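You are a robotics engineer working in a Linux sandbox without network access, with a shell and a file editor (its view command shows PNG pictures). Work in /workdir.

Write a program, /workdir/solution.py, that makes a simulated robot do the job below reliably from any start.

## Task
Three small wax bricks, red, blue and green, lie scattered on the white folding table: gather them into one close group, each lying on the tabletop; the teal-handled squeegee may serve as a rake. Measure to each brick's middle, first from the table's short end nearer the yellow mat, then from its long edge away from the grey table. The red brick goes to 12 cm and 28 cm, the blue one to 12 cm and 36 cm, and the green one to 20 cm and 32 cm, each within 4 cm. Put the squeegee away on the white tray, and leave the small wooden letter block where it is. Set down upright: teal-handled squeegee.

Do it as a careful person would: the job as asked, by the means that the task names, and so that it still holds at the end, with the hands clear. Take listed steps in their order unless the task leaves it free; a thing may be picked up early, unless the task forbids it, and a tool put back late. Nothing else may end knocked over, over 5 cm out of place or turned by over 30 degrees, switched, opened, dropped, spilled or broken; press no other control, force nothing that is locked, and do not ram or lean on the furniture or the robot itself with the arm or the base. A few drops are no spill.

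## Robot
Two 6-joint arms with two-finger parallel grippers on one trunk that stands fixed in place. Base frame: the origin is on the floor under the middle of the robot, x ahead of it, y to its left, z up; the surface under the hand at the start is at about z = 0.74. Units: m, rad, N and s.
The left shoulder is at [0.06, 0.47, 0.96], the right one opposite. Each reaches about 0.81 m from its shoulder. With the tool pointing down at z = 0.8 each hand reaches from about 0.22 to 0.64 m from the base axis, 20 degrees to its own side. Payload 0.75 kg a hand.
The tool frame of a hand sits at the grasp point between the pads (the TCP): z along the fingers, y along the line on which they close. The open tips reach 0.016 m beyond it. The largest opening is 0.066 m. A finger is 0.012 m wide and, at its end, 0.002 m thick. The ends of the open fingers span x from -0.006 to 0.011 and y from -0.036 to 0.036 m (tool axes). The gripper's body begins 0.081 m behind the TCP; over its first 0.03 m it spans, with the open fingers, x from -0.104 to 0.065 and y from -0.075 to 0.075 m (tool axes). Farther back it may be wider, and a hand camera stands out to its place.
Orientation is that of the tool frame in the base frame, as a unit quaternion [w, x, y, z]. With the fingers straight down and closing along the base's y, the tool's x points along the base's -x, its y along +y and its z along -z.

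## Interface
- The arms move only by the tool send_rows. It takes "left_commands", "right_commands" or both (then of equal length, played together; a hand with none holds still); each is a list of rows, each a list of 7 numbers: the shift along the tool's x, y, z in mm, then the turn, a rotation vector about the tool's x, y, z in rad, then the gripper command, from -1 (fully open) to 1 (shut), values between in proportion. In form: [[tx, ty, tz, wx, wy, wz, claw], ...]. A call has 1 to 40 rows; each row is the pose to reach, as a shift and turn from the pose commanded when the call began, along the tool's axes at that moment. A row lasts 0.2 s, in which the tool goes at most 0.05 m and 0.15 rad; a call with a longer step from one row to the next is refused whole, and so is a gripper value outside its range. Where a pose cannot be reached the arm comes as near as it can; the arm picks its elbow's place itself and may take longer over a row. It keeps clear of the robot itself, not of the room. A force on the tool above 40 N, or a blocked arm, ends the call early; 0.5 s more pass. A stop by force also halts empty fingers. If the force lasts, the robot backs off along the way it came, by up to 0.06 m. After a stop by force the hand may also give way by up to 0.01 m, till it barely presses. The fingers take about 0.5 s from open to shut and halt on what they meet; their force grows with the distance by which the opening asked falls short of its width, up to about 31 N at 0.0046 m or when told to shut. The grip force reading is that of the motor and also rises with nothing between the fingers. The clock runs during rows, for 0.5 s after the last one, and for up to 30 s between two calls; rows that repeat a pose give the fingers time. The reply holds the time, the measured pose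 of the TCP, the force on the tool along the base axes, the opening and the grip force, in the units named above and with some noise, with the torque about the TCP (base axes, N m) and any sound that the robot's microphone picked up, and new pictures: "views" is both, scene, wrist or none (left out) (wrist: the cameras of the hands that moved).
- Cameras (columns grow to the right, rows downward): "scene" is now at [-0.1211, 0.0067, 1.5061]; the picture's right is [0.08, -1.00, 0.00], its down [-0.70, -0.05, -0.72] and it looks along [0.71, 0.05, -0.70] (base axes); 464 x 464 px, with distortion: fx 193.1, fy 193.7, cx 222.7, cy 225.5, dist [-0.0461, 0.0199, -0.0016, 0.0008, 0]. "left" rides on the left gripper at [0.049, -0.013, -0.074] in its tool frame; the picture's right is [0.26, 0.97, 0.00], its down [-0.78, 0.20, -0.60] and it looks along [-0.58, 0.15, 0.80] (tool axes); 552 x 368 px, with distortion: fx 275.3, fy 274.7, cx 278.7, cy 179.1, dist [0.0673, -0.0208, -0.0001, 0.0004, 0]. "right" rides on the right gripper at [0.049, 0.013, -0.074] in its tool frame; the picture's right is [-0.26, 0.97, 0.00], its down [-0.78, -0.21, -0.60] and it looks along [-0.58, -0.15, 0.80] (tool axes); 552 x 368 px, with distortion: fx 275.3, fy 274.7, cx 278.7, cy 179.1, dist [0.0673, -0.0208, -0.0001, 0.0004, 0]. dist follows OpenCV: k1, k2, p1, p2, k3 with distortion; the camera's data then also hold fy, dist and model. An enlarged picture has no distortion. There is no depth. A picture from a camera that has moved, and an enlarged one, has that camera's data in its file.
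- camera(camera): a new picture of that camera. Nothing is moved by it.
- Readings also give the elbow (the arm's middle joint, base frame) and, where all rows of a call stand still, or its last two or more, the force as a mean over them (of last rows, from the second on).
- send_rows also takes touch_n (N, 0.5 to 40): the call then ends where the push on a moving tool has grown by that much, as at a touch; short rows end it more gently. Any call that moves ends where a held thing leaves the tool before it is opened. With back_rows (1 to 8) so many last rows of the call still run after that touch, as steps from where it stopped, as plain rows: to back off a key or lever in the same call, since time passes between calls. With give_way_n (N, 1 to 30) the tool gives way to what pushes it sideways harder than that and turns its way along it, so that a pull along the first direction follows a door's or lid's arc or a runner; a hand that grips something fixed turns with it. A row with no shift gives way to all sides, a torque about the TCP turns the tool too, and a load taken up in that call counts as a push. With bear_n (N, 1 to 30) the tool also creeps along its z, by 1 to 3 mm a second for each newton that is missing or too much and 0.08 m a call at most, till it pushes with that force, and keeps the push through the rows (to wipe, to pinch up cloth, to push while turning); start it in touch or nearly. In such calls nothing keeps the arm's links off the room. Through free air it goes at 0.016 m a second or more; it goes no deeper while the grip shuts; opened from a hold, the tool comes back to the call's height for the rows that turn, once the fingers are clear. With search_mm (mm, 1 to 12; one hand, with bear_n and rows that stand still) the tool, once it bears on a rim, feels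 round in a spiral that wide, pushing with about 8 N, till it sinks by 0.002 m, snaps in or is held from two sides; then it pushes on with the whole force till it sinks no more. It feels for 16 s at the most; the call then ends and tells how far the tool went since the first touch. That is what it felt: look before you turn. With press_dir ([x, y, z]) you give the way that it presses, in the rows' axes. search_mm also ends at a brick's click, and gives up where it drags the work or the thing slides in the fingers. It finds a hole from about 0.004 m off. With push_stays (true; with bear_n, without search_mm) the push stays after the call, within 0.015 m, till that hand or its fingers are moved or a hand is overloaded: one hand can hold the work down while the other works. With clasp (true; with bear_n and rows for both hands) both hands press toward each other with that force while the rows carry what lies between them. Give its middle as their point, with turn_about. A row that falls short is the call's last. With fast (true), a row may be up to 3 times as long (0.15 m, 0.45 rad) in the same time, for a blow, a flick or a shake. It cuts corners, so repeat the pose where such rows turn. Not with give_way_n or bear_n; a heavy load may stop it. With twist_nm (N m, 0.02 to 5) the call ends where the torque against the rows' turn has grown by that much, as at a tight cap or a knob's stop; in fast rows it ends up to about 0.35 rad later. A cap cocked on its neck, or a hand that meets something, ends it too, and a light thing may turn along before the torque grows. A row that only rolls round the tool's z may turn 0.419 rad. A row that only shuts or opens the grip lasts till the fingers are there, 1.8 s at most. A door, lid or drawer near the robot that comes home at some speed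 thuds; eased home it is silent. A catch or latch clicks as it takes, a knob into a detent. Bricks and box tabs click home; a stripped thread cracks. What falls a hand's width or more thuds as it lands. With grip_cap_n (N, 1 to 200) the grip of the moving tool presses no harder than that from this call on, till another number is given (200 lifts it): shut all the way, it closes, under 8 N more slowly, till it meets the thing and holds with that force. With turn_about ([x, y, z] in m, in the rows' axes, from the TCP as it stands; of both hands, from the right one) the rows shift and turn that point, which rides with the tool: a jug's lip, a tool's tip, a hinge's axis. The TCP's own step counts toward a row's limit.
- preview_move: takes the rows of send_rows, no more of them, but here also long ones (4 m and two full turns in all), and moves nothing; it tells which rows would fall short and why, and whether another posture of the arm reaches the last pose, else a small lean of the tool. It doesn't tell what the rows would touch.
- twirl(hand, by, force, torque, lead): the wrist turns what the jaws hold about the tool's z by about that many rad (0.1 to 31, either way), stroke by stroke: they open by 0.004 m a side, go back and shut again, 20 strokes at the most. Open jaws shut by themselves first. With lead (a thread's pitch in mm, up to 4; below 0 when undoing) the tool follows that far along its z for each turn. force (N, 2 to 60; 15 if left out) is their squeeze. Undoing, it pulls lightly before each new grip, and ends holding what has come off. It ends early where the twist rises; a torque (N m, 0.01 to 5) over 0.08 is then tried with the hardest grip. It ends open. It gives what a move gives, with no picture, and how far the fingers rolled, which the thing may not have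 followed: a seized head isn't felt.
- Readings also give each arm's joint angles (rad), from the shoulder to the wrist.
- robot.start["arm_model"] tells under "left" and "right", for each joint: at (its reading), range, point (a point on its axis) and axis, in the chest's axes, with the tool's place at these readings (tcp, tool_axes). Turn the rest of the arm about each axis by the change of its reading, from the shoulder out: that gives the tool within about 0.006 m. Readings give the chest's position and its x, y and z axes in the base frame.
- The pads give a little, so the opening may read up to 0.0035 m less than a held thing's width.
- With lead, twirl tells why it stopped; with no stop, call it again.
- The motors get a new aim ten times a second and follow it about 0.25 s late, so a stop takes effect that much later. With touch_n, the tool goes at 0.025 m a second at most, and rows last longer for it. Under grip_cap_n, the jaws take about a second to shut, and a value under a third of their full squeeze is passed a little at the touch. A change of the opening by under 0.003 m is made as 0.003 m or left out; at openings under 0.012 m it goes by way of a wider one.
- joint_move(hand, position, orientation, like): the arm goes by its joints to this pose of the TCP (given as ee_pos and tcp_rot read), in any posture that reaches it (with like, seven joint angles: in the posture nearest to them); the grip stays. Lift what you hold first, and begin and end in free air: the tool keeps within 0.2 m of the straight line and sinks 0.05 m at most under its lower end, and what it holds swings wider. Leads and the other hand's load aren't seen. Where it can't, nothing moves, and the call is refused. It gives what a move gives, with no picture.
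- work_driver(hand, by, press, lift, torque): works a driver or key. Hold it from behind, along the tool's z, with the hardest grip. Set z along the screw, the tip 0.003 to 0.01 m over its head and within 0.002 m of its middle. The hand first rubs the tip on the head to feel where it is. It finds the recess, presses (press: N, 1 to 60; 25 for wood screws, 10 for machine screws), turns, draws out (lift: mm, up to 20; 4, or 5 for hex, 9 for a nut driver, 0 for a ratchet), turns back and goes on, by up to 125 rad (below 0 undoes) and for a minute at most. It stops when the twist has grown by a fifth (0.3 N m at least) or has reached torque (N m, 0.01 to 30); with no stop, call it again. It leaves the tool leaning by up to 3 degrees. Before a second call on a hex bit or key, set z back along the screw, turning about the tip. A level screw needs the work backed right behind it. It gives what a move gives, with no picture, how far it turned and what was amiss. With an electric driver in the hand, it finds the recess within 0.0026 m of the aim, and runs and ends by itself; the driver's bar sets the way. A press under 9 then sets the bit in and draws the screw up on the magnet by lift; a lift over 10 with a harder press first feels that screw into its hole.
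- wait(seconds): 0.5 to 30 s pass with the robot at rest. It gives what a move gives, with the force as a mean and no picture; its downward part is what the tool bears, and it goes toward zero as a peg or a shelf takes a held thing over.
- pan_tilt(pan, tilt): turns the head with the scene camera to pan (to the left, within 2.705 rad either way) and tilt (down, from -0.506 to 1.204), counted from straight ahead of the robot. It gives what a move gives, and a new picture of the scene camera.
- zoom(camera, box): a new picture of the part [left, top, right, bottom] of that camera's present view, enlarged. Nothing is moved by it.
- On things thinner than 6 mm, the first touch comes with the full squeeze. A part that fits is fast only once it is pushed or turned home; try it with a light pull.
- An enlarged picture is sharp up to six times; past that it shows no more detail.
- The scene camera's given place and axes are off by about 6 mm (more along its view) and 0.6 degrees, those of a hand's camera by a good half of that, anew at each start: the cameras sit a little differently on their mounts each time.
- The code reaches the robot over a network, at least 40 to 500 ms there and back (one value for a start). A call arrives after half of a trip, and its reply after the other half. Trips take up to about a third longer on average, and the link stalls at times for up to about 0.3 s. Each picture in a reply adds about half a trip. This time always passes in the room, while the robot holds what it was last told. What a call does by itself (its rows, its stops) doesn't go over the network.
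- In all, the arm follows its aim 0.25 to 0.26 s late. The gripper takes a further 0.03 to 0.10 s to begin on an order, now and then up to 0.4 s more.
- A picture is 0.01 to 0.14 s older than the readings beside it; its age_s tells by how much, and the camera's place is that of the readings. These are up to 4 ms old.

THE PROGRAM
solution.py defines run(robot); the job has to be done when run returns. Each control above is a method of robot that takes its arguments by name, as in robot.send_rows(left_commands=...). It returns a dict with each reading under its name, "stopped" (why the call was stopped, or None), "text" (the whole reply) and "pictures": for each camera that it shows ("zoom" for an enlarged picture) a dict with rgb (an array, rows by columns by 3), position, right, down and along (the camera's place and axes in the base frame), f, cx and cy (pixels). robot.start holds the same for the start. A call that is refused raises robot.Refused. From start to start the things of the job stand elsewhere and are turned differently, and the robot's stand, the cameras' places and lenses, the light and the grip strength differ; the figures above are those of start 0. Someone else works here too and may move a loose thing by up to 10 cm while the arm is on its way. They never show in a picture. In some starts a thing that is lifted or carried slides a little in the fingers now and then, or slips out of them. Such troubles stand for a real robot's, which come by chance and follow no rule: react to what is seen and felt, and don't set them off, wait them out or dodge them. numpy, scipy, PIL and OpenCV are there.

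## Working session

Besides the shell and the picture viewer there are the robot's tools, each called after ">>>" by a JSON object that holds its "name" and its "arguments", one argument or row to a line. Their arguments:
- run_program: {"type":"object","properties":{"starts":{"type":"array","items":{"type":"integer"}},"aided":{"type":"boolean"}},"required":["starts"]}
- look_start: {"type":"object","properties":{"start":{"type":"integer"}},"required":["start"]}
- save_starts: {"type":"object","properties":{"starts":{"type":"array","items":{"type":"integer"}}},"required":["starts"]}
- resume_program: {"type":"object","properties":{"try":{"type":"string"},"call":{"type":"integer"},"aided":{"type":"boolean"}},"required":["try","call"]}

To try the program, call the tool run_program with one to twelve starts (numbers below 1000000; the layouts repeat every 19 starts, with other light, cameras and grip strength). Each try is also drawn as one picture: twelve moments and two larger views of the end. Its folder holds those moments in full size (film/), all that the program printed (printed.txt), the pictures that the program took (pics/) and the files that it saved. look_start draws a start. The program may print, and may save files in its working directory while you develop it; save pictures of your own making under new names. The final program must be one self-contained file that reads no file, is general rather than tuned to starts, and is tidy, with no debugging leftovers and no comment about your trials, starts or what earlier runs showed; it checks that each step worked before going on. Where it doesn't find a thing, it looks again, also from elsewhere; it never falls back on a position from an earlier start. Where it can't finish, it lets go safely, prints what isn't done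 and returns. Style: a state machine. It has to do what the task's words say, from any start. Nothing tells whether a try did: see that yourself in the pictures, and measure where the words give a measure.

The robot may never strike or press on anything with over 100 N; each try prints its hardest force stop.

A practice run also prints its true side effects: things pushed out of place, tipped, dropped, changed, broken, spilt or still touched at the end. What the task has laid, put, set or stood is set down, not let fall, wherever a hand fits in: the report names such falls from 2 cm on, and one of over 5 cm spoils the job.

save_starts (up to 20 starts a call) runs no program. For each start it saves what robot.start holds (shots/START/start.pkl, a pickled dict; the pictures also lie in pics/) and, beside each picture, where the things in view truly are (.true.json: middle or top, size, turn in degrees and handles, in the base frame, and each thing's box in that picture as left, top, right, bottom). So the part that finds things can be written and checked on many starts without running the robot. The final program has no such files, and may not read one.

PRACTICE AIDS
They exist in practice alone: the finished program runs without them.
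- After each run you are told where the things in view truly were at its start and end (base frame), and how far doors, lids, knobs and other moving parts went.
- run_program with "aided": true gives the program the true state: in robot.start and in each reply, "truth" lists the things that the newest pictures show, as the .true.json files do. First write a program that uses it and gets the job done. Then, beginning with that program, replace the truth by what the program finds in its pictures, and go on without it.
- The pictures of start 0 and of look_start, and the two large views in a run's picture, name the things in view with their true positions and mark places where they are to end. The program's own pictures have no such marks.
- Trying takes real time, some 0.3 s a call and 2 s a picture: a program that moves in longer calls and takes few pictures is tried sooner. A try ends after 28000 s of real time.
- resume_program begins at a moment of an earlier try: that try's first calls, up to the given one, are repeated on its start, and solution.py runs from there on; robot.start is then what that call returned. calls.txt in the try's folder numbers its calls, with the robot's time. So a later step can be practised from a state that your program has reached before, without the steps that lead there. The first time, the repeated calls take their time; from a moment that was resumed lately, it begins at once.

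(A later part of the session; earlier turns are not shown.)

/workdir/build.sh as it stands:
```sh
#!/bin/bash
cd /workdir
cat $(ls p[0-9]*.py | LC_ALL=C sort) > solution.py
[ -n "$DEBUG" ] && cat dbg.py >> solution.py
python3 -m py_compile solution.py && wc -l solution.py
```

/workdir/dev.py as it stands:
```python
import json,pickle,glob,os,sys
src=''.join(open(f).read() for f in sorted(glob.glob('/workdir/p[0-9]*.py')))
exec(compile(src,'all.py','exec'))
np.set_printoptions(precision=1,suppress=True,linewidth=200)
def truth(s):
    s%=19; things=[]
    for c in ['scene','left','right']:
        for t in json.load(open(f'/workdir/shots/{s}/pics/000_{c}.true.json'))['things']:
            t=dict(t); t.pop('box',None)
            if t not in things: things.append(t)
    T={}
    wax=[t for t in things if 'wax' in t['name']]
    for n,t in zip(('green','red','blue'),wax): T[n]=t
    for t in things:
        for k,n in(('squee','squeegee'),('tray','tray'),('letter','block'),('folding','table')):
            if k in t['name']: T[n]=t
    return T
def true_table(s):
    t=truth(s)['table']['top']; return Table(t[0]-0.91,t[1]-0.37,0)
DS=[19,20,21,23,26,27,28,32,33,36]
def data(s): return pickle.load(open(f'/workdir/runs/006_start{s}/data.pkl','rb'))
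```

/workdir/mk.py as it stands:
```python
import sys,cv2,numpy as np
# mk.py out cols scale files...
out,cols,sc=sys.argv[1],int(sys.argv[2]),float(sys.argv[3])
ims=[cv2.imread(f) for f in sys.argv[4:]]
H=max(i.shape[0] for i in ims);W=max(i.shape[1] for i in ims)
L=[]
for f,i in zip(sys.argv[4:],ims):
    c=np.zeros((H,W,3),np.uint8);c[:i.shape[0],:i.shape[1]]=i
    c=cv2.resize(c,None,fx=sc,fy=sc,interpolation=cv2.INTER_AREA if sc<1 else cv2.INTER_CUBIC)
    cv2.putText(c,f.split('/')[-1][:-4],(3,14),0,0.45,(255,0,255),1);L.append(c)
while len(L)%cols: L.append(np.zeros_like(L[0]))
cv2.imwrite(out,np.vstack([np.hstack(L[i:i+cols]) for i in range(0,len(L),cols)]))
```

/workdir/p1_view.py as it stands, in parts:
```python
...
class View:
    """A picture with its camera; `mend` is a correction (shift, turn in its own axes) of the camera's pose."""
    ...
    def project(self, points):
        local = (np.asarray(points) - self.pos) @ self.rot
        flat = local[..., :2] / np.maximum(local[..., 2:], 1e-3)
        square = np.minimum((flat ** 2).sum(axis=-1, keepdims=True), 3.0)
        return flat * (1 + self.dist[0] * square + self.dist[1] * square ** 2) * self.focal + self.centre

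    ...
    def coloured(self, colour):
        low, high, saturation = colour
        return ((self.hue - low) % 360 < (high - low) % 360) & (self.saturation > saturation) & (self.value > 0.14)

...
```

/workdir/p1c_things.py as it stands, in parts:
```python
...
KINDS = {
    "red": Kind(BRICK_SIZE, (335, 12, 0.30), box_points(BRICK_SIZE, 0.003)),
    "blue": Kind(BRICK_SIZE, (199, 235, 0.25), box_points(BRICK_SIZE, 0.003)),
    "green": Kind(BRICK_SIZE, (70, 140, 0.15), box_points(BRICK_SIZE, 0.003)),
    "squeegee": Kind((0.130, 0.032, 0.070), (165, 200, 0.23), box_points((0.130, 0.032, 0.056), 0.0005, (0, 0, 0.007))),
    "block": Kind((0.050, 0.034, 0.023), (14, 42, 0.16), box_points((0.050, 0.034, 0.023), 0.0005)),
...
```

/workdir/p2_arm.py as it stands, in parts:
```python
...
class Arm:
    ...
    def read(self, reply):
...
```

>>> {"name": "run_program", "arguments": {
  "starts": [25,22],
  "aided": true
}}

```text
start 25: the program ran to its end; ended at 560 s after 248 calls; force stops 1, the hardest at 60 N; side effects: none; picture: runs/008_start25/film.png
truly, at the start (base frame, m): encaustic wax cake middle [0.542, -0.174, 0.749], turned 177.0 degrees; white folding table top [1.14, -0.1, 0.74], turned 180.0 degrees; encaustic wax cake middle [0.542, -0.319, 0.749], turned 16.0 degrees; encaustic wax cake middle [0.614, 0.114, 0.749], turned 65.0 degrees; teal-handled squeegee middle [0.414, -0.394, 0.775], turned 122.0 degrees; gesso tray middle [0.357, 0.123, 0.749], turned 83.0 degrees; wood type letter A middle [0.758, -0.28, 0.751], turned 180.0 degrees; paint jar lid middle [0.619, 0.338, 0.9], turned 114.0 degrees; paint jar lid middle [0.527, 0.405, 0.9], turned 114.0 degrees; paint jar middle [0.619, 0.338, 0.865], turned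 114.0 degrees; paint jar middle [0.527, 0.405, 0.865], turned 114.0 degrees; paint jar lid middle [0.62, 0.338, 0.817], turned 105.0 degrees
truly, at the end (base frame, m): encaustic wax cake middle [0.426, -0.161, 0.749], turned 85.0 degrees; white folding table top [1.14, -0.1, 0.74], turned 180.0 degrees; encaustic wax cake middle [0.338, -0.195, 0.749], turned -7.0 degrees; encaustic wax cake middle [0.345, -0.122, 0.749], turned 4.0 degrees; teal-handled squeegee middle [0.324, -0.001, 0.775], turned 176.0 degrees; gesso tray middle [0.357, 0.123, 0.749], turned 83.0 degrees; paint jar lid middle [0.527, 0.405, 0.9], turned 114.0 degrees; paint jar middle [0.527, 0.405, 0.865], turned 114.0 degrees; paint jar lid middle [0.47, 0.6, 0.809], turned 160.0 degrees; paint jar lid middle [0.528, 0.405, 0.817], turned 105.0 degrees; paint jar middle [0.47, 0.6, 0.778], turned 160.0 degrees; paint jar middle [0.528, 0.405, 0.782], turned 105.0 degrees; paint jar lid middle [0.619, 0.338, 0.9], turned 114.0 degrees; paint jar lid middle [0.652, 0.452, 0.9], turned 114.0 degrees; paint jar middle [0.619, 0.338, 0.865], turned 114.0 degrees; paint jar middle [0.652, 0.452, 0.865], turned 114.0 degrees
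.65
      red [ 0.333 -0.199  0.749] hd 83 tilt 0.0 mis 0.12
      blue [ 0.34  -0.126  0.749] hd 95 tilt 0.0 mis 0.09
      squeegee [ 0.319 -0.004  0.775] hd -3 tilt 0.0 mis 0.10
      block [ 0.754 -0.285  0.752] hd 92 tilt 0.0 mis 0.09
[529s #236] choose
   PLAN carry left lean 0 cost 0.1 final True squeegee [ 0.319 -0.004  0.775] hd -3 tilt 0.0 mis 0.00 -> squeegee [0.351 0.119 0.79 ] hd 27 tilt 0.0 mis 0.00
[529s #236] reach
      #237 move left [ 0.319 -0.001  0.96 ] ok True err [ 2.9  4.7 -4.6] str 0.573 F [-11.4, 21.4, -4.9] op 0.0659
      #238 move left [ 0.321 -0.004  0.901] ok True err [-1.2  1.4 -3.4] str 0.559 F [3.5, -2.6, 5.6] op 0.0659
    #239 sight squeegee [0.33  0.027 0.767] hd -5 tilt 4.7 mis 0.03 off [10.845 31.232 -7.8  ] up [ 1.394 -4.502]
[537s #239] survey
      #240 move left [ 0.319 -0.001  0.96 ] ok True err [ 0.6  0.1 -2.5] str 0.573 F [0.4, 0.3, -7.3] op 0.0659
      #241 move left [0.34 0.47 1.02] ok True err [-0.1 -2.7  1. ] str 0.382 F [0.7, -0.7, -7.7] op 0.0659
      tray [0.351 0.119 0.749] hd 174 tilt 0.0 mis -0.64
      red [ 0.333 -0.199  0.749] hd 83 tilt 0.0 mis 0.11
      blue [ 0.34  -0.126  0.749] hd 95 tilt 0.0 mis 0.09
      squeegee [ 0.319 -0.004  0.775] hd -3 tilt 0.0 mis 0.10
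      block [ 0.754 -0.284  0.752] hd 92 tilt 0.0 mis 0.09
[544s #242] choose
   PLAN carry left lean 0 cost 0.1 final True squeegee [ 0.319 -0.004  0.775] hd -3 tilt 0.0 mis 0.00 -> squeegee [0.351 0.119 0.79 ] hd 27 tilt 0.0 mis 0.00
[544s #242] reach
      #243 move left [ 0.319 -0.001  0.96 ] ok True err [ 2.6  1.9 -6.4] str 0.573 F [-11.8, 22.0, -6.1] op 0.0659
      #244 move left [ 0.321 -0.004  0.901] ok True err [-0.9 -0.3 -0.3] str 0.559 F [2.3, -3.3, 4.5] op 0.0659
    #245 sight squeegee [0.33  0.028 0.767] hd -5 tilt 4.7 mis 0.03 off [10.867 31.624 -7.385] up [ 1.305 -4.467]
[552s #245] survey
      #246 move left [ 0.318 -0.001  0.96 ] ok True err [-0.2  0.1 -3.1] str 0.573 F [-1.0, -0.4, -7.5] op 0.0659
      #247 move left [0.34 0.47 1.02] ok True err [-1.5  0.9 -1.3] str 0.382 F [-1.3, -0.9, -8.4] op 0.0659
      tray [0.351 0.119 0.749] hd 174 tilt 0.0 mis -0.64
      red [ 0.333 -0.199  0.749] hd 83 tilt 0.0 mis 0.12
      blue [ 0.34  -0.126  0.749] hd 95 tilt 0.0 mis 0.09
      squeegee [ 0.319 -0.004  0.775] hd -4 tilt 0.0 mis 0.10
      block [ 0.754 -0.284  0.752] hd 92 tilt 0.0 mis 0.08
[559s #248] choose
[559s #248] finish
Not done: the green is not in its place.
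Not done: the squeegee is not in its place.

start 22: the program ran to its end; ended at 212 s after 135 calls; force stops 0; side effects: none; picture: runs/008_start22/film.png
truly, at the start (base frame, m): encaustic wax cake middle [0.668, -0.18, 0.749], turned 68.0 degrees; white folding table top [1.19, -0.1, 0.74], turned -180.0 degrees; encaustic wax cake middle [0.568, -0.353, 0.749], turned -152.0 degrees; encaustic wax cake middle [0.385, -0.019, 0.749], turned -161.0 degrees; teal-handled squeegee middle [0.44, -0.361, 0.775], turned -72.0 degrees; gesso tray middle [0.405, 0.174, 0.749], turned 170.0 degrees; wood type letter A middle [0.636, -0.28, 0.751], turned -180.0 degrees; paint jar lid middle [0.577, 0.405, 0.9], turned 114.0 degrees; paint jar middle [0.577, 0.405, 0.865], turned 114.0 degrees; paint jar middle [0.669, 0.338, 0.865], turned 114.0 degrees; paint jar lid middle [0.578, 0.405, 0.817], turned 105.0 degrees
truly, at the end (base frame, m): encaustic wax cake middle [0.472, -0.155, 0.749], turned 92.0 degrees; white folding table top [1.19, -0.1, 0.74], turned -180.0 degrees; encaustic wax cake middle [0.401, -0.192, 0.749], turned -180.0 degrees; encaustic wax cake middle [0.398, -0.116, 0.749], turned -179.0 degrees; teal-handled squeegee middle [0.395, 0.169, 0.787], turned 50.0 degrees; gesso tray middle [0.405, 0.173, 0.749], turned 170.0 degrees; paint jar lid middle [0.577, 0.405, 0.9], turned 114.0 degrees; paint jar middle [0.577, 0.405, 0.865], turned 114.0 degrees; paint jar lid middle [0.52, 0.6, 0.809], turned 160.0 degrees; paint jar lid middle [0.578, 0.405, 0.817], turned 105.0 degrees; paint jar middle [0.52, 0.6, 0.778], turned 160.0 degrees; paint jar middle [0.578, 0.405, 0.782], turned 105.0 degrees; paint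 jar lid middle [0.669, 0.338, 0.9], turned 114.0 degrees; paint jar lid middle [0.702, 0.452, 0.9], turned 114.0 degrees; flat paint brush middle [0.32, 0.74, 0.745], turned -177.0 degrees; paint jar middle [0.669, 0.338, 0.865], turned 114.0 degrees
n 0 cost 0.1 final True squeegee [0.352 0.018 0.775] hd 21 tilt 0.1 mis 0.00 -> squeegee [0.398 0.175 0.79 ] hd 48 tilt 0.0 mis 0.00
[176s #113] reach
      #115 move left [0.354 0.021 0.96 ] ok True err [-0.1  1.4 -2.8] str 0.573 F [-15.1, 22.6, -7.2] op 0.066
      #116 move left [0.355 0.019 0.901] ok True err [-0.4 -1.5 -0.3] str 0.557 F [2.0, -3.2, 6.2] op 0.066
    #117 sight squeegee [0.364 0.02  0.773] hd 21 tilt 0.3 mis 0.03 off [11.949  2.324 -1.907] up [-0.322 -0.021]
      #118 move left [0.366 0.021 0.854] ok True err [ 0.4 -0.1 -1.2] str 0.551 F [2.7, -4.3, 5.6] op 0.066
    #119 sight squeegee [0.363 0.02  0.772] hd 20 tilt 1.4 mis 0.02 off [-1.832 -0.672 -0.406] up [-1.027 -0.885]
      #120 move left [0.365 0.02  0.789] ok True err [-0.2  1.2  0.7] str 0.545 F [2.6, -4.3, 5.6] op 0.066
[189s #120] grip
    opening 0.0315
[191s #121] carry
      #122 move left [0.364 0.021 0.833] ok True err [-1.6 -0.2 -6.9] str 0.548 F [0.5, 0.7, -10.7] op 0.0315
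      #123 move left [0.382 0.099 0.851] ok True err [ 0.1 -0.3  0.6] str 0.500 F [14.5, -16.9, -5.8] op 0.0315
      #124 move left [0.4   0.177 0.851] ok True err [-1.6 -0.8  0.3] str 0.458 F [15.6, -13.5, -5.9] op 0.0315
[196s #124] set_down
      #125 move left [0.4   0.177 0.814] ok True err [ 2.4 -0.1  5. ] str 0.452 F [2.1, -2.5, 4.6] op 0.0315
      #126 move left [0.4   0.177 0.81 ] ok True err [-0.2 -0.2 -0.1] str 0.452 F [3.0, -1.2, 4.3] op 0.0315
      #127 move left [0.4   0.177 0.806] ok True err [ 0.2 -0.2  0.1] str 0.451 F [-13.6, 11.8, 0.5] op 0.0315
      #128 move left [0.4   0.177 0.802] ok True err [0.6 0.2 2.2] str 0.451 F [2.4, -1.6, 7.3] op 0.0315
      #129 move left [0.4   0.177 0.798] ok True err [ 1.5 -0.   5.1] str 0.450 F [6.0, -3.4, 18.7] op 0.0315
[201s #129] let_go
[203s #130] survey
      #131 move left [0.399 0.177 0.877] ok True err [-0.1 -0.4 -2.9] str 0.463 F [-0.6, 0.1, -9.2] op 0.0484
      #132 move left [0.399 0.177 0.96 ] ok True err [ 0.1 -0.1  0.6] str 0.491 F [0.5, 0.8, -8.1] op 0.0484
      #134 move left [0.34 0.47 1.02] ok True err [-1.   0.3 -3.3] str 0.382 F [13.8, -0.9, 1.8] op 0.0484
      tray [0.397 0.172 0.749] hd 84 tilt 0.0 mis -0.37
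      red [ 0.398 -0.194  0.749] hd 90 tilt 0.0 mis 0.12
      blue [ 0.395 -0.118  0.749] hd 90 tilt 0.0 mis 0.07
      squeegee [0.389 0.17  0.79 ] hd 49 tilt 0.1 mis 0.10
      block [ 0.635 -0.281  0.752] hd 90 tilt 0.0 mis 0.15
[211s #135] choose
[211s #135] finish
Not done: the green is not in its place.
```

```bash
cd /workdir; head -120 runs/008_start25/printed.txt | cut -c1-190
```

```text
[0s #0] find_table
      #1 move left [0.34 0.47 1.02] ok True err [-2.1  0.  -2.7] str 0.382 F [8.3, -0.5, -1.8] op 0.0659
      #2 move right [ 0.453 -0.327  0.96 ] ok True err [ 0.3  0.4 -1.1] str 0.463 F [0.3, 1.0, -7.5] op 0.0659
      #3 move right [ 0.34 -0.47  1.02] ok True err [-1.8  0.6  0. ] str 0.382 F [11.1, -0.2, 2.8] op 0.0659
[10s #5] survey
      tray [0.351 0.119 0.749] hd 174 tilt 0.0 mis -0.66
      red [ 0.538 -0.324  0.749] hd 106 tilt 0.0 mis 0.13
      blue [0.61  0.112 0.749] hd 156 tilt 0.0 mis 0.13
      green [ 0.538 -0.179  0.749] hd 85 tilt 0.0 mis 0.19
      squeegee [ 0.409 -0.4    0.775] hd 123 tilt 0.0 mis 0.10
      block [ 0.754 -0.284  0.752] hd 92 tilt 0.0 mis 0.09
[10s #6] choose
   PLAN carry right lean 0 cost 0.1 final True red [ 0.538 -0.324  0.749] hd 106 tilt 0.0 mis 0.00 -> red [ 0.343 -0.194  0.749] hd 90 tilt 0.0 mis 0.00
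[10s #6] reach
      #8 move right [ 0.537 -0.322  0.96 ] ok True err [ 0.  -1.7 -1.6] str 0.538 F [-18.4, -6.0, -3.9] op 0.0659
      #9 move right [ 0.537 -0.322  0.859] ok True err [-0.6  2.2  0.7] str 0.509 F [2.8, 1.5, 5.2] op 0.0659
    #10 sight red [ 0.544 -0.323  0.746] hd 110 tilt 2.5 mis 0.02 off [ 6.207  1.678 -3.138] up [-2.262  1.126]
      #11 move right [ 0.541 -0.319  0.796] ok True err [ 0.6 -1.1 -0.2] str 0.499 F [2.7, 0.3, 4.7] op 0.0659
    #12 sight red [ 0.541 -0.318  0.747] hd 110 tilt 3.7 mis 0.02 off [-3.106  4.367  0.795] up [-2.411  2.795]
      #13 move right [ 0.54  -0.315  0.756] ok True err [-1.4 -0.4  0. ] str 0.499 F [-0.1, -0.8, 12.7] op 0.0659
[25s #13] grip
    opening 0.0429
[27s #14] carry
      #15 move right [ 0.537 -0.316  0.786] ok True err [ 0.6  1.6 -0.9] str 0.498 F [-1.4, -0.3, -8.7] op 0.0429
      #16 move right [ 0.44  -0.254  0.789] ok True err [ 3.2 -3.6 -1.5] str 0.436 F [14.2, 7.1, -6.4] op 0.0429
      #17 move right [ 0.343 -0.192  0.789] ok True err [ 0.  -1.6  0.7] str 0.398 F [11.0, 10.5, -6.3] op 0.0429
[33s #17] set_down
      #18 move right [ 0.343 -0.192  0.767] ok True err [1.3 2.3 2.4] str 0.397 F [-8.1, -7.7, 4.6] op 0.0429
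      #19 move right [ 0.343 -0.192  0.763] ok True err [-2.6 -0.1 -0.3] str 0.397 F [2.0, 1.8, 4.5] op 0.0429
      #20 move right [ 0.343 -0.192  0.759] ok True err [ 1.5  1.6 -0.1] str 0.397 F [-9.1, -7.6, 3.6] op 0.0429
      #21 move right [ 0.343 -0.192  0.755] ok True err [1.1 0.2 1.2] str 0.397 F [4.8, 7.5, 10.3] op 0.0429
      #22 move right [ 0.343 -0.192  0.751] ok True err [1.3 0.3 4.7] str 0.397 F [1.6, -0.1, 19.8] op 0.0429
      #23 move right [ 0.343 -0.192  0.747] ok True err [1.8 0.2 8.4] str 0.397 F [-1.9, -1.8, 35.4] op 0.0429
[40s #23] let_go
   #24 STOPPED stopped in row 1 (right hand): the force on the tool passed its limit at 60 N (the readings are from after the stop); the commanded pose is now the measured one
[41s #24] survey
      #25 move right [ 0.339 -0.191  0.836] ok True err [5.5 1.4 4. ] str 0.403 F [-0.5, -0.8, -8.5] op 0.0599
      #26 move right [ 0.345 -0.19   0.96 ] ok True err [-1.2 -1.4  1.6] str 0.447 F [1.1, -0.9, -7.3] op 0.0599
      #27 move right [ 0.34 -0.47  1.02] ok True err [-0.1  3.3 -0.4] str 0.382 F [1.1, 0.3, -8.4] op 0.0599
      tray [0.351 0.119 0.749] hd 174 tilt 0.0 mis -0.66
      red [ 0.332 -0.199  0.749] hd 83 tilt 0.0 mis 0.11
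      blue [0.61  0.112 0.749] hd 156 tilt 0.0 mis 0.13
      green [ 0.538 -0.179  0.749] hd 85 tilt 0.0 mis 0.19
      squeegee [ 0.409 -0.399  0.775] hd 122 tilt 0.0 mis 0.10
      block [ 0.754 -0.284  0.752] hd 92 tilt 0.0 mis 0.09
[49s #28] choose
   PLAN carry left lean 35 cost 2.2 final True blue [0.61  0.112 0.749] hd -24 tilt 0.0 mis 0.00 -> blue [ 0.343 -0.114  0.749] hd -90 tilt 0.0 mis 0.00
[49s #28] reach
      #29 move left [0.506 0.17  0.96 ] ok True err [ 3.3  1.4 -4. ] str 0.573 F [-14.6, 10.4, -2.7] op 0.0659
      #30 move left [0.556 0.136 0.844] ok True err [-3.   0.4 -1.2] str 0.487 F [2.3, -2.0, 5.8] op 0.0659
    #31 sight blue [0.62  0.134 0.731] hd -25 tilt 4.8 mis 0.03 off [ 10.101  22.666 -17.984] up [ 2.535 -4.019]
      #32 move left [0.599 0.142 0.779] ok True err [ 1.6 -0.6  0.9] str 0.530 F [-16.9, 12.0, 3.9] op 0.0659
    #33 sight blue [0.62  0.128 0.734] hd -25 tilt 5.0 mis 0.02 off [-0.502 -6.064  3.302] up [ 3.284 -3.759]
      #34 move left [0.618 0.128 0.748] ok True err [ 1.4 -0.7  2. ] str 0.556 F [-20.5, 13.1, 6.4] op 0.0659
[60s #34] grip
    opening 0.0429
[63s #35] carry
      #36 move left [0.622 0.129 0.78 ] ok True err [-3.3  1.3 -8.6] str 0.557 F [21.3, -13.2, -9.3] op 0.0429
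      #37 move left [0.482 0.009 0.792] ok True err [-0.3  2.6  0.1] str 0.530 F [15.7, -15.4, -8.6] op 0.0429
      #38 move left [ 0.343 -0.112  0.792] ok True err [ 2.2 -0.3  4. ] str 0.546 F [-12.3, 18.2, 3.1] op 0.0429
[70s #38] set_down
      #39 move left [ 0.343 -0.112  0.77 ] ok True err [ 0.8 -1.9 -0.1] str 0.547 F [-9.2, 16.6, 5.4] op 0.0429
      #40 move left [ 0.343 -0.112  0.766] ok True err [-0.9  0.6 -2.1] str 0.547 F [2.1, -4.2, 4.5] op 0.0429
      #41 move left [ 0.343 -0.112  0.762] ok True err [ 1.  -2.2  1.7] str 0.547 F [-12.6, 18.7, 4.5] op 0.0429
      #42 move left [ 0.343 -0.112  0.758] ok True err [-0.2  1.  -1.1] str 0.547 F [1.8, -3.0, 4.1] op 0.0429
      #43 move left [ 0.343 -0.112  0.754] ok True err [0.6 0.3 1.3] str 0.548 F [-4.6, 8.8, 6.2] op 0.0429
      #44 move left [ 0.343 -0.112  0.75 ] ok True err [ 1.  -0.9  2.6] str 0.548 F [-7.3, 13.2, 7.4] op 0.0429
      #45 move left [ 0.343 -0.112  0.746] ok True err [ 0.9 -1.9  6.7] str 0.548 F [-6.0, 9.7, 10.6] op 0.0429
[79s #45] let_go
[80s #46] survey
      #47 move left [ 0.345 -0.067  0.816] ok True err [-5.6  0.6 -9.6] str 0.508 F [10.0, -16.3, -7.8] op 0.0599
      #48 move left [ 0.308 -0.006  0.96 ] ok True err [2.4 2.3 3.2] str 0.573 F [-12.3, 23.1, -6.7] op 0.0599
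      #49 move left [0.34 0.47 1.02] ok True err [-2.  -1.9 -0.3] str 0.382 F [0.5, -0.1, -8.0] op 0.0599
      tray [0.351 0.119 0.749] hd 174 tilt 0.0 mis -0.65
      red [ 0.332 -0.199  0.749] hd 83 tilt 0.0 mis 0.11
      blue [ 0.339 -0.126  0.749] hd 94 tilt 0.0 mis 0.10
      green [ 0.538 -0.178  0.749] hd 86 tilt 0.0 mis 0.18
      squeegee [ 0.409 -0.399  0.775] hd 123 tilt 0.0 mis 0.11
      block [ 0.754 -0.284  0.752] hd 92 tilt 0.0 mis 0.08
[90s #50] choose
   PLAN carry right lean 15 cost 0.4 final True green [ 0.538 -0.178  0.749] hd 86 tilt 0.0 mis 0.00 -> green [ 0.423 -0.154  0.749] hd 0 tilt 0.0 mis 0.00
[90s #50] reach
      #51 move right [ 0.529 -0.208  0.96 ] ok True err [ 0.6 -4.1 -5.2] str 0.573 F [-21.5, -11.8, -5.2] op 0.0657
      #52 move right [ 0.537 -0.204  0.858] ok True err [ 0.1  0.5 -0.5] str 0.528 F [3.2, 2.0, 5.1] op 0.0657
    #53 sight green [ 0.542 -0.176  0.741] hd 91 tilt 4.5 mis 0.03 off [ 3.907  2.777 -7.381] up [-2.43   3.783]
      #54 move right [ 0.54  -0.182  0.793] ok True err [1.6 0.6 1.1] str 0.535 F [-17.3, -9.2, 3.4] op 0.0657
    #55 sight green [ 0.54  -0.172  0.743] hd 91 tilt 4.3 mis 0.02 off [-2.355  3.842  1.882] up [-2.804  3.276]
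      #56 move right [ 0.539 -0.171  0.756] ok True err [0.1 0.2 0.8] str 0.537 F [-16.0, -9.7, 4.9] op 0.0657
[102s #56] grip
    opening 0.0429
[105s #57] carry
      #58 move right [ 0.541 -0.169  0.786] ok True err [-0.6 -0.7 -2.5] str 0.539 F [10.0, 5.2, -7.8] op 0.0429
      #59 move right [ 0.482 -0.161  0.791] ok True err [-1.2 -2.1 -1.1] str 0.494 F [16.0, 11.0, -6.2] op 0.0429
      #60 move right [ 0.423 -0.154  0.791] ok True err [ 0.4 -1.   0.8] str 0.444 F [11.8, 11.7, -6.7] op 0.0429
[114s #60] set_down
      #61 move right [ 0.423 -0.154  0.769] ok True err [1.6 2.1 4.2] str 0.444 F [-9.5, -8.9, 4.2] op 0.0429
      #62 move right [ 0.423 -0.154  0.765] ok True err [-1.8 -0.8 -1.7] str 0.444 F [1.8, 3.5, 4.8] op 0.0429
      #63 move right [ 0.423 -0.154  0.761] ok True err [1.7 0.2 1.7] str 0.444 F [-9.4, -8.3, 4.7] op 0.0429
      #64 move right [ 0.423 -0.154  0.757] ok True err [2.4 1.2 3.9] str 0.444 F [4.3, 1.6, 11.6] op 0.0429
      #65 move right [ 0.423 -0.154  0.753] ok True err [2.1 1.3 7.2] str 0.444 F [2.6, 0.5, 17.7] op 0.0429
[120s #65] let_go
[121s #66] survey
      #67 move right [ 0.403 -0.15   0.837] ok True err [ -2.9  -5.7 -13.1] str 0.434 F [9.5, 10.4, -6.6] op 0.0599
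      #68 move right [ 0.4   -0.156  0.96 ] ok True err [0.8 1.4 0.3] str 0.504 F [-0.2, 1.4, -7.2] op 0.0599
      #69 move right [ 0.34 -0.47  1.02] ok True err [-1.3 -0.2 -0.9] str 0.382 F [11.5, -0.5, 1.1] op 0.0599
      tray [0.351 0.119 0.749] hd 174 tilt 0.0 mis -0.66
      red [ 0.333 -0.199  0.749] hd 83 tilt 0.0 mis 0.11
      blue [ 0.34  -0.126  0.749] hd 95 tilt 0.0 mis 0.08
      squeegee [ 0.409 -0.399  0.775] hd 122 tilt 0.0 mis 0.10
      block [ 0.754 -0.284  0.752] hd 92 tilt 0.0 mis 0.09
[129s #70] choose
   PLAN carry right lean 0 cost 2.2 final False squeegee [ 0.409 -0.399  0.775] hd -58 tilt 0.0 mis 0.00 -> squeegee [ 0.335 -0.     0.775] hd 0 tilt 0.0 mis 0.00
[129s #70] reach
      #71 move right [ 0.41  -0.401  0.96 ] ok True err [ 1.8 -0.2  1.6] str 0.409 F [-12.0, -3.2, -2.9] op 0.0659
      #72 move right [ 0.41  -0.401  0.901] ok True err [-1.4  1.4  0.8] str 0.384 F [2.0, -0.1, 5.5] op 0.0659
    #73 sight squeegee [ 0.422 -0.403  0.772] hd -54 tilt 1.4 mis 0.03 off [13.352 -3.58  -2.504] up [-0.469  1.299]
      #74 move right [ 0.423 -0.403  0.853] ok True err [ 0.2 -1.1 -0.5] str 0.380 F [0.2, 1.0, 5.2] op 0.0659
    #75 sight squeegee [ 0.42  -0.4    0.772] hd -54 tilt 2.1 mis 0.02 off [-2.335  3.042 -0.619] up [-0.987  1.895]
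      #76 move right [ 0.421 -0.401  0.788] ok True err [ 0.9 -1.2 -0.3] str 0.367 F [2.8, 0.2, 5.5] op 0.0659
[140s #76] grip
```

View /workdir/runs/008_start22/film.png

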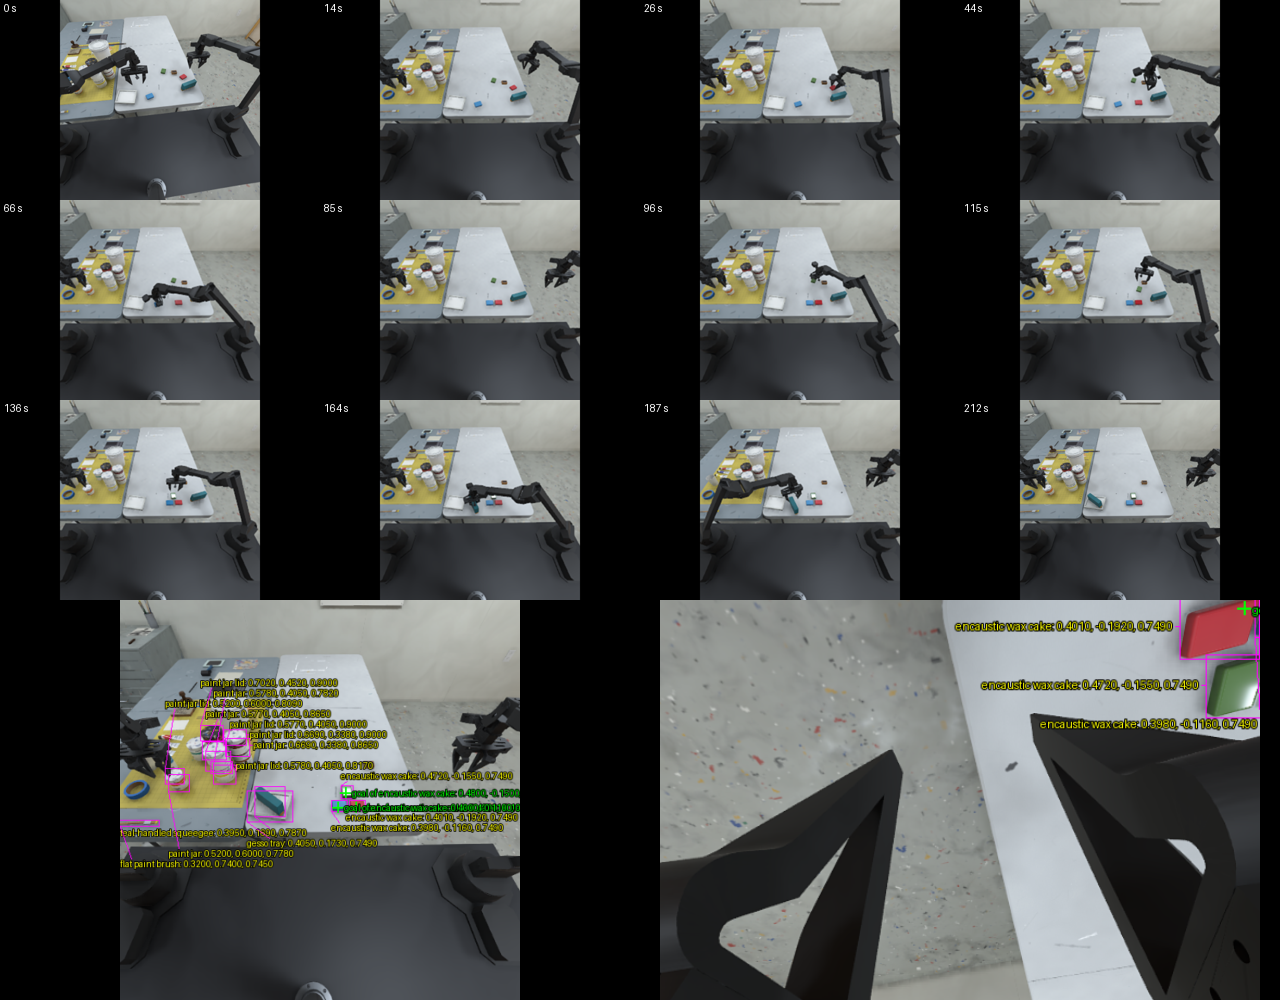

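```bash
cd /workdir && ls runs/008_start22/pics | head -80 | tr '\n' ' '; grep -n -A22 "PLAN draw" runs/008_start22/printed.txt | cut -c1-190
```

```text
000_left.json 000_left.png 000_right.json 000_right.png 000_scene.json 000_scene.png 004_scene.json 004_scene.png 005_zoom.json 005_zoom.png 006_zoom.json 006_zoom.png 011_right.json 011_right.png 014_right.json 014_right.png 037_zoom.json 037_zoom.png 042_right.json 042_right.png 044_right.json 044_right.png 067_zoom.json 067_zoom.png 071_right.json 071_right.png 086_zoom.json 086_zoom.png 090_right.json 090_right.png 092_right.json 092_right.png 113_zoom.json 113_zoom.png 117_right.json 117_right.png 119_right.json 119_right.png 138_zoom.json 138_zoom.png 142_left.json 142_left.png 145_left.json 145_left.png 163_zoom.json 163_zoom.png 83:   PLAN draw right lean 27 green [ 0.667 -0.18   0.749] hd 160 tilt 0.0 mis 0.18 [-0.116 -0.031  0.   ]
84-[85s #54] draw
85-      #55 move right [ 0.545 -0.239  0.96 ] ok True err [ 2.  -4.  -0.1] str 0.573 F [-24.6, -12.3, -6.7] op 0.0658
86-      #56 move right [ 0.63  -0.198  0.839] ok True err [ 0.2  1.  -3.2] str 0.544 F [-1.7, -1.4, 5.3] op 0.0658
87-    #57 sight green [ 0.674 -0.175  0.744] hd 157 tilt 1.1 mis 0.03 off [ 7.419  5.475 -4.564] up [-0.914  0.616]
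88-      #59 move right [ 0.666 -0.179  0.785] ok True err [ 0.4 -1.6  2. ] str 0.581 F [-29.8, -15.3, 4.1] op 0.0
89-      #60 move right [ 0.666 -0.179  0.781] ok True err [1.  1.6 1.1] str 0.581 F [-13.8, -6.8, 5.2] op 0.0
90-      #61 move right [ 0.666 -0.179  0.777] ok True err [0.5 1.4 1.2] str 0.581 F [3.8, 2.2, 7.2] op 0.0
91-      #62 move right [ 0.666 -0.179  0.773] ok True err [0.7 1.4 5.2] str 0.581 F [-30.0, -13.1, 8.6] op 0.0
92-      #63 move right [ 0.666 -0.179  0.769] ok True err [3.4 1.9 9.2] str 0.581 F [-26.4, -11.4, 12.7] op 0.0
93-      #64 move right [ 0.55 -0.21  0.77] ok True err [ 5.5 -0.8  8.4] str 0.464 F [18.5, 8.1, 3.8] op 0.0
94-      #65 move right [ 0.555 -0.211  0.808] ok True err [ -9.6  -4.5 -22.9] str 0.469 F [-3.5, -2.2, -8.7] op 0.0
95-[102s #65] survey
96-      #66 move right [ 0.517 -0.229  0.859] ok True err [0.3 1.  0.4] str 0.444 F [16.5, 7.8, -5.7] op 0.0
97-      #67 move right [ 0.517 -0.228  0.96 ] ok True err [-0.5  0.1  1. ] str 0.554 F [-22.6, -11.1, -6.6] op 0.0
98-      #68 move right [ 0.34 -0.47  1.02] ok True err [-0.9  0.4  1.2] str 0.382 F [14.9, 0.5, 3.9] op 0.0
99-      tray [0.4   0.175 0.749] hd 81 tilt 0.0 mis -0.58
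100-      red [ 0.398 -0.194  0.749] hd 90 tilt 0.0 mis 0.12
101-      blue [ 0.395 -0.117  0.749] hd 90 tilt 0.0 mis 0.07
102-      green [ 0.548 -0.22   0.749] hd 159 tilt 0.0 mis 0.19
103-      squeegee [ 0.439 -0.365  0.775] hd 109 tilt 0.1 mis 0.11
104-      block [ 0.635 -0.281  0.751] hd 90 tilt 0.0 mis 0.16
105-[108s #69] choose
```

```bash
cd /workdir && python3 mk.py my/a.png 3 1.15 runs/008_start22/pics/{086_zoom,113_zoom,163_zoom,090_right,092_right,145_left}.png
```

```text
(no output)
```

View /workdir/my/a.png

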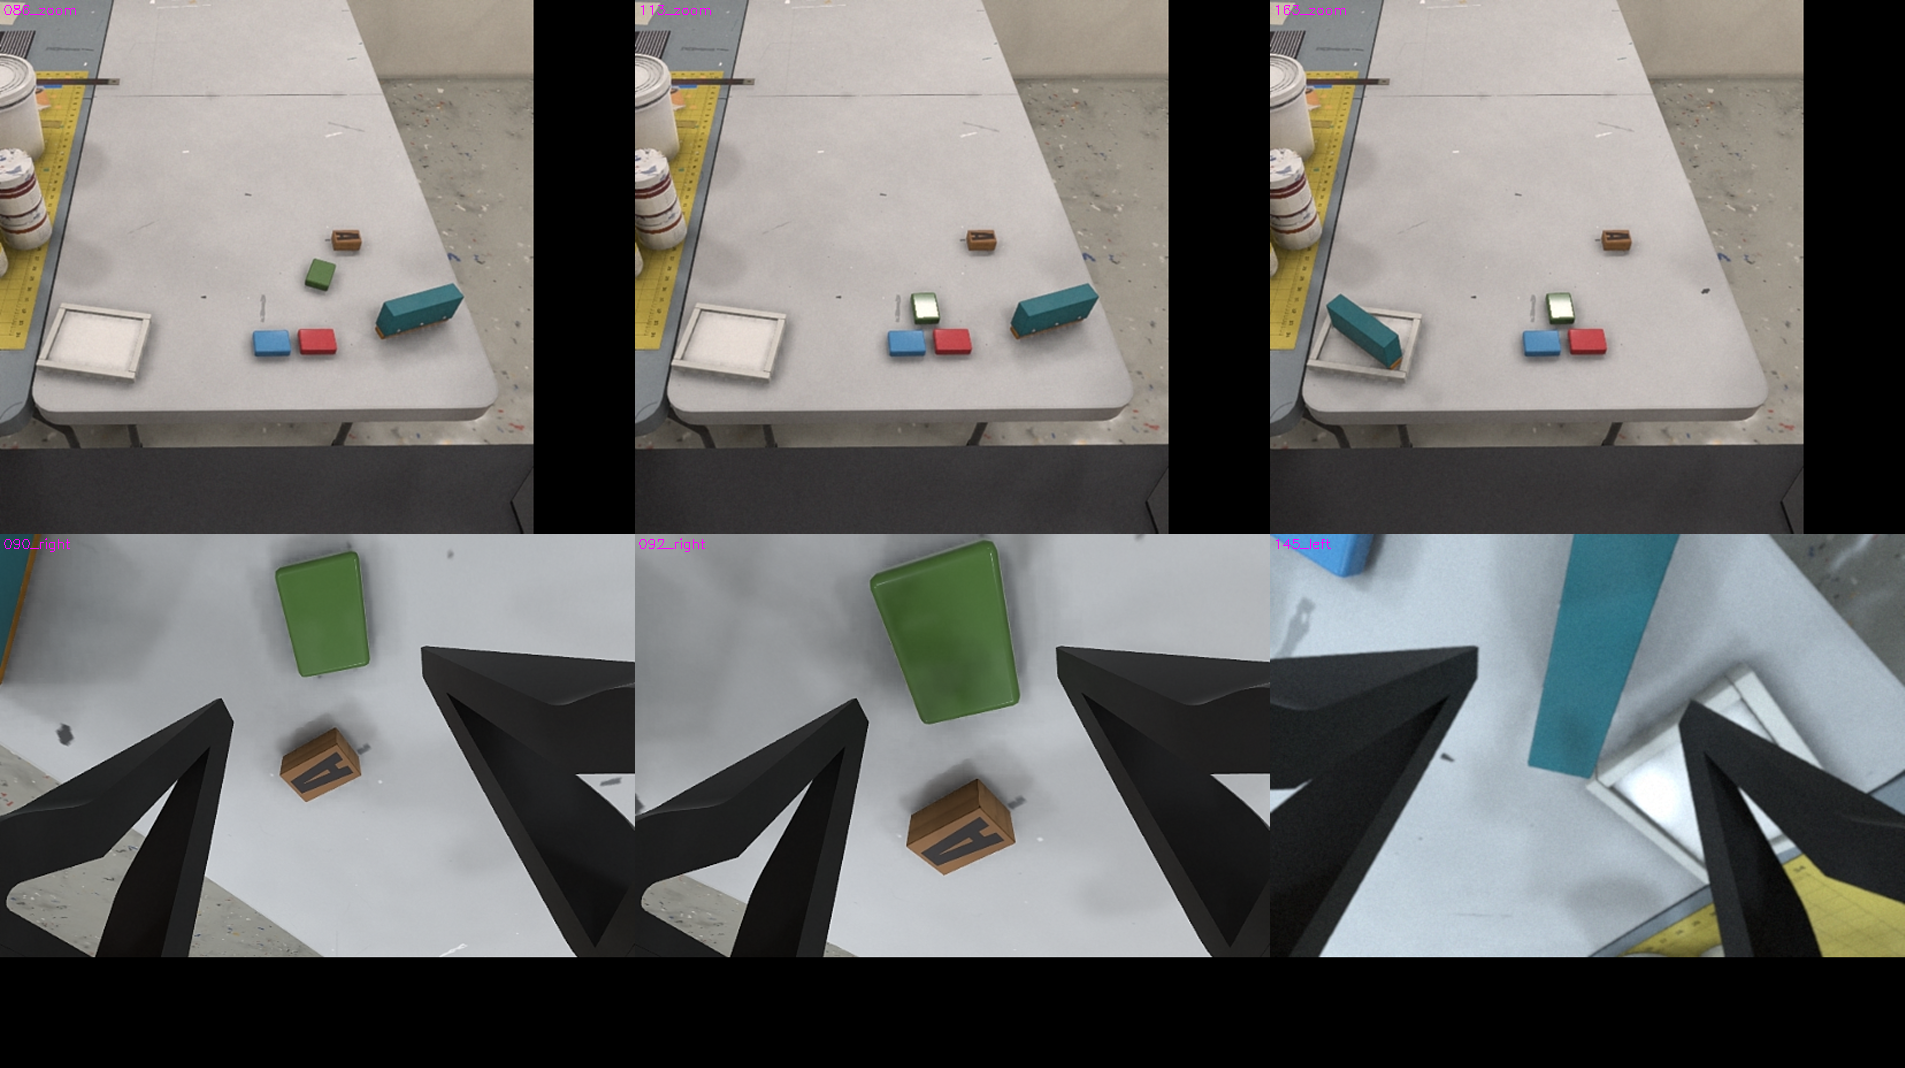

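```bash
cd /workdir && ls runs/008_start22/*.pkl | tr '\n' ' ' && cat > g1.py <<'EOF'
exec(open('dev.py').read())
out=[]
for f,n in(('runs/008_start22/pic090.pkl',0),):
    pass
import glob
for d in('runs/008_start22','runs/008_start25'):
    fs=sorted(glob.glob(d+'/pic*.pkl')); fs=[f for f in fs if 'zoom' in pickle.load(open(f,'rb'))['pictures']]
    r=pickle.load(open(fs[-1],'rb')); v=View(r['pictures']['zoom'])
    g=[t for t in r['truth'] if 'wax' in t['name']][0]; c=v.project(np.array(g['centre'])).astype(int)
    sl=np.s_[c[1]-25:c[1]+45,c[0]-45:c[0]+45]
    ims=[np.clip(v.rgb*190,0,255).astype(np.uint8)[sl][...,::-1],np.dstack([v.coloured(KINDS['green'].colour)*255,(v.grey>1.1)*255,(v.value<0.36)*255]).astype(np.uint8)[sl]]
    out.append(np.hstack([cv2.resize(i,None,fx=7,fy=7,interpolation=cv2.INTER_NEAREST) for i in ims]))
    np.set_printoptions(precision=2); print(v.grey[c[1]-20:c[1]+20,c[0]]); print(v.saturation[c[1]-20:c[1]+20,c[0]])
cv2.imwrite('my/a.png',np.vstack(out))
EOF
python3 g1.py
```

```text
runs/008_start22/pic003.pkl runs/008_start22/pic004.pkl runs/008_start22/pic005.pkl runs/008_start22/pic009.pkl runs/008_start22/pic011.pkl runs/008_start22/pic030.pkl runs/008_start22/pic034.pkl runs/008_start22/pic036.pkl runs/008_start22/pic054.pkl runs/008_start22/pic057.pkl runs/008_start22/pic069.pkl runs/008_start22/pic072.pkl runs/008_start22/pic074.pkl runs/008_start22/pic092.pkl runs/008_start22/pic095.pkl runs/008_start22/pic097.pkl runs/008_start22/pic113.pkl runs/008_start22/pic117.pkl runs/008_start22/pic119.pkl runs/008_start22/pic135.pkl [0.95 0.94 0.92 0.93 0.9  0.75 0.64 0.71 0.77 0.85 0.94 1.04 1.13 1.2  1.25 1.28 1.29 1.29 1.3  1.3  1.3  1.3  1.3  1.3  1.29 1.23 0.95 0.57 0.36 0.25 0.22 0.22 0.26 0.37 0.44 0.47 0.49 0.55 0.64
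 0.72]
[0.01 0.   0.   0.01 0.03 0.08 0.15 0.15 0.13 0.1  0.08 0.06 0.05 0.04 0.03 0.03 0.03 0.03 0.03 0.03 0.03 0.04 0.03 0.03 0.03 0.05 0.1  0.2  0.31 0.37 0.34 0.29 0.18 0.07 0.02 0.   0.02 0.04 0.06
 0.08]
[1.   0.99 0.98 0.97 0.97 0.94 0.93 1.05 1.13 1.15 1.15 1.15 1.15 1.15 1.15 1.15 1.15 1.15 1.14 1.14 1.13 1.11 1.08 1.02 0.94 0.86 0.77 0.64 0.53 0.38 0.26 0.23 0.25 0.38 0.59 0.65 0.66 0.69 0.72
 0.75]
[0.   0.   0.   0.   0.01 0.02 0.03 0.04 0.03 0.03 0.03 0.03 0.03 0.03 0.03 0.03 0.03 0.03 0.03 0.03 0.04 0.04 0.05 0.06 0.09 0.13 0.17 0.23 0.29 0.36 0.42 0.4  0.31 0.14 0.04 0.01 0.   0.   0.
 0.01]
```

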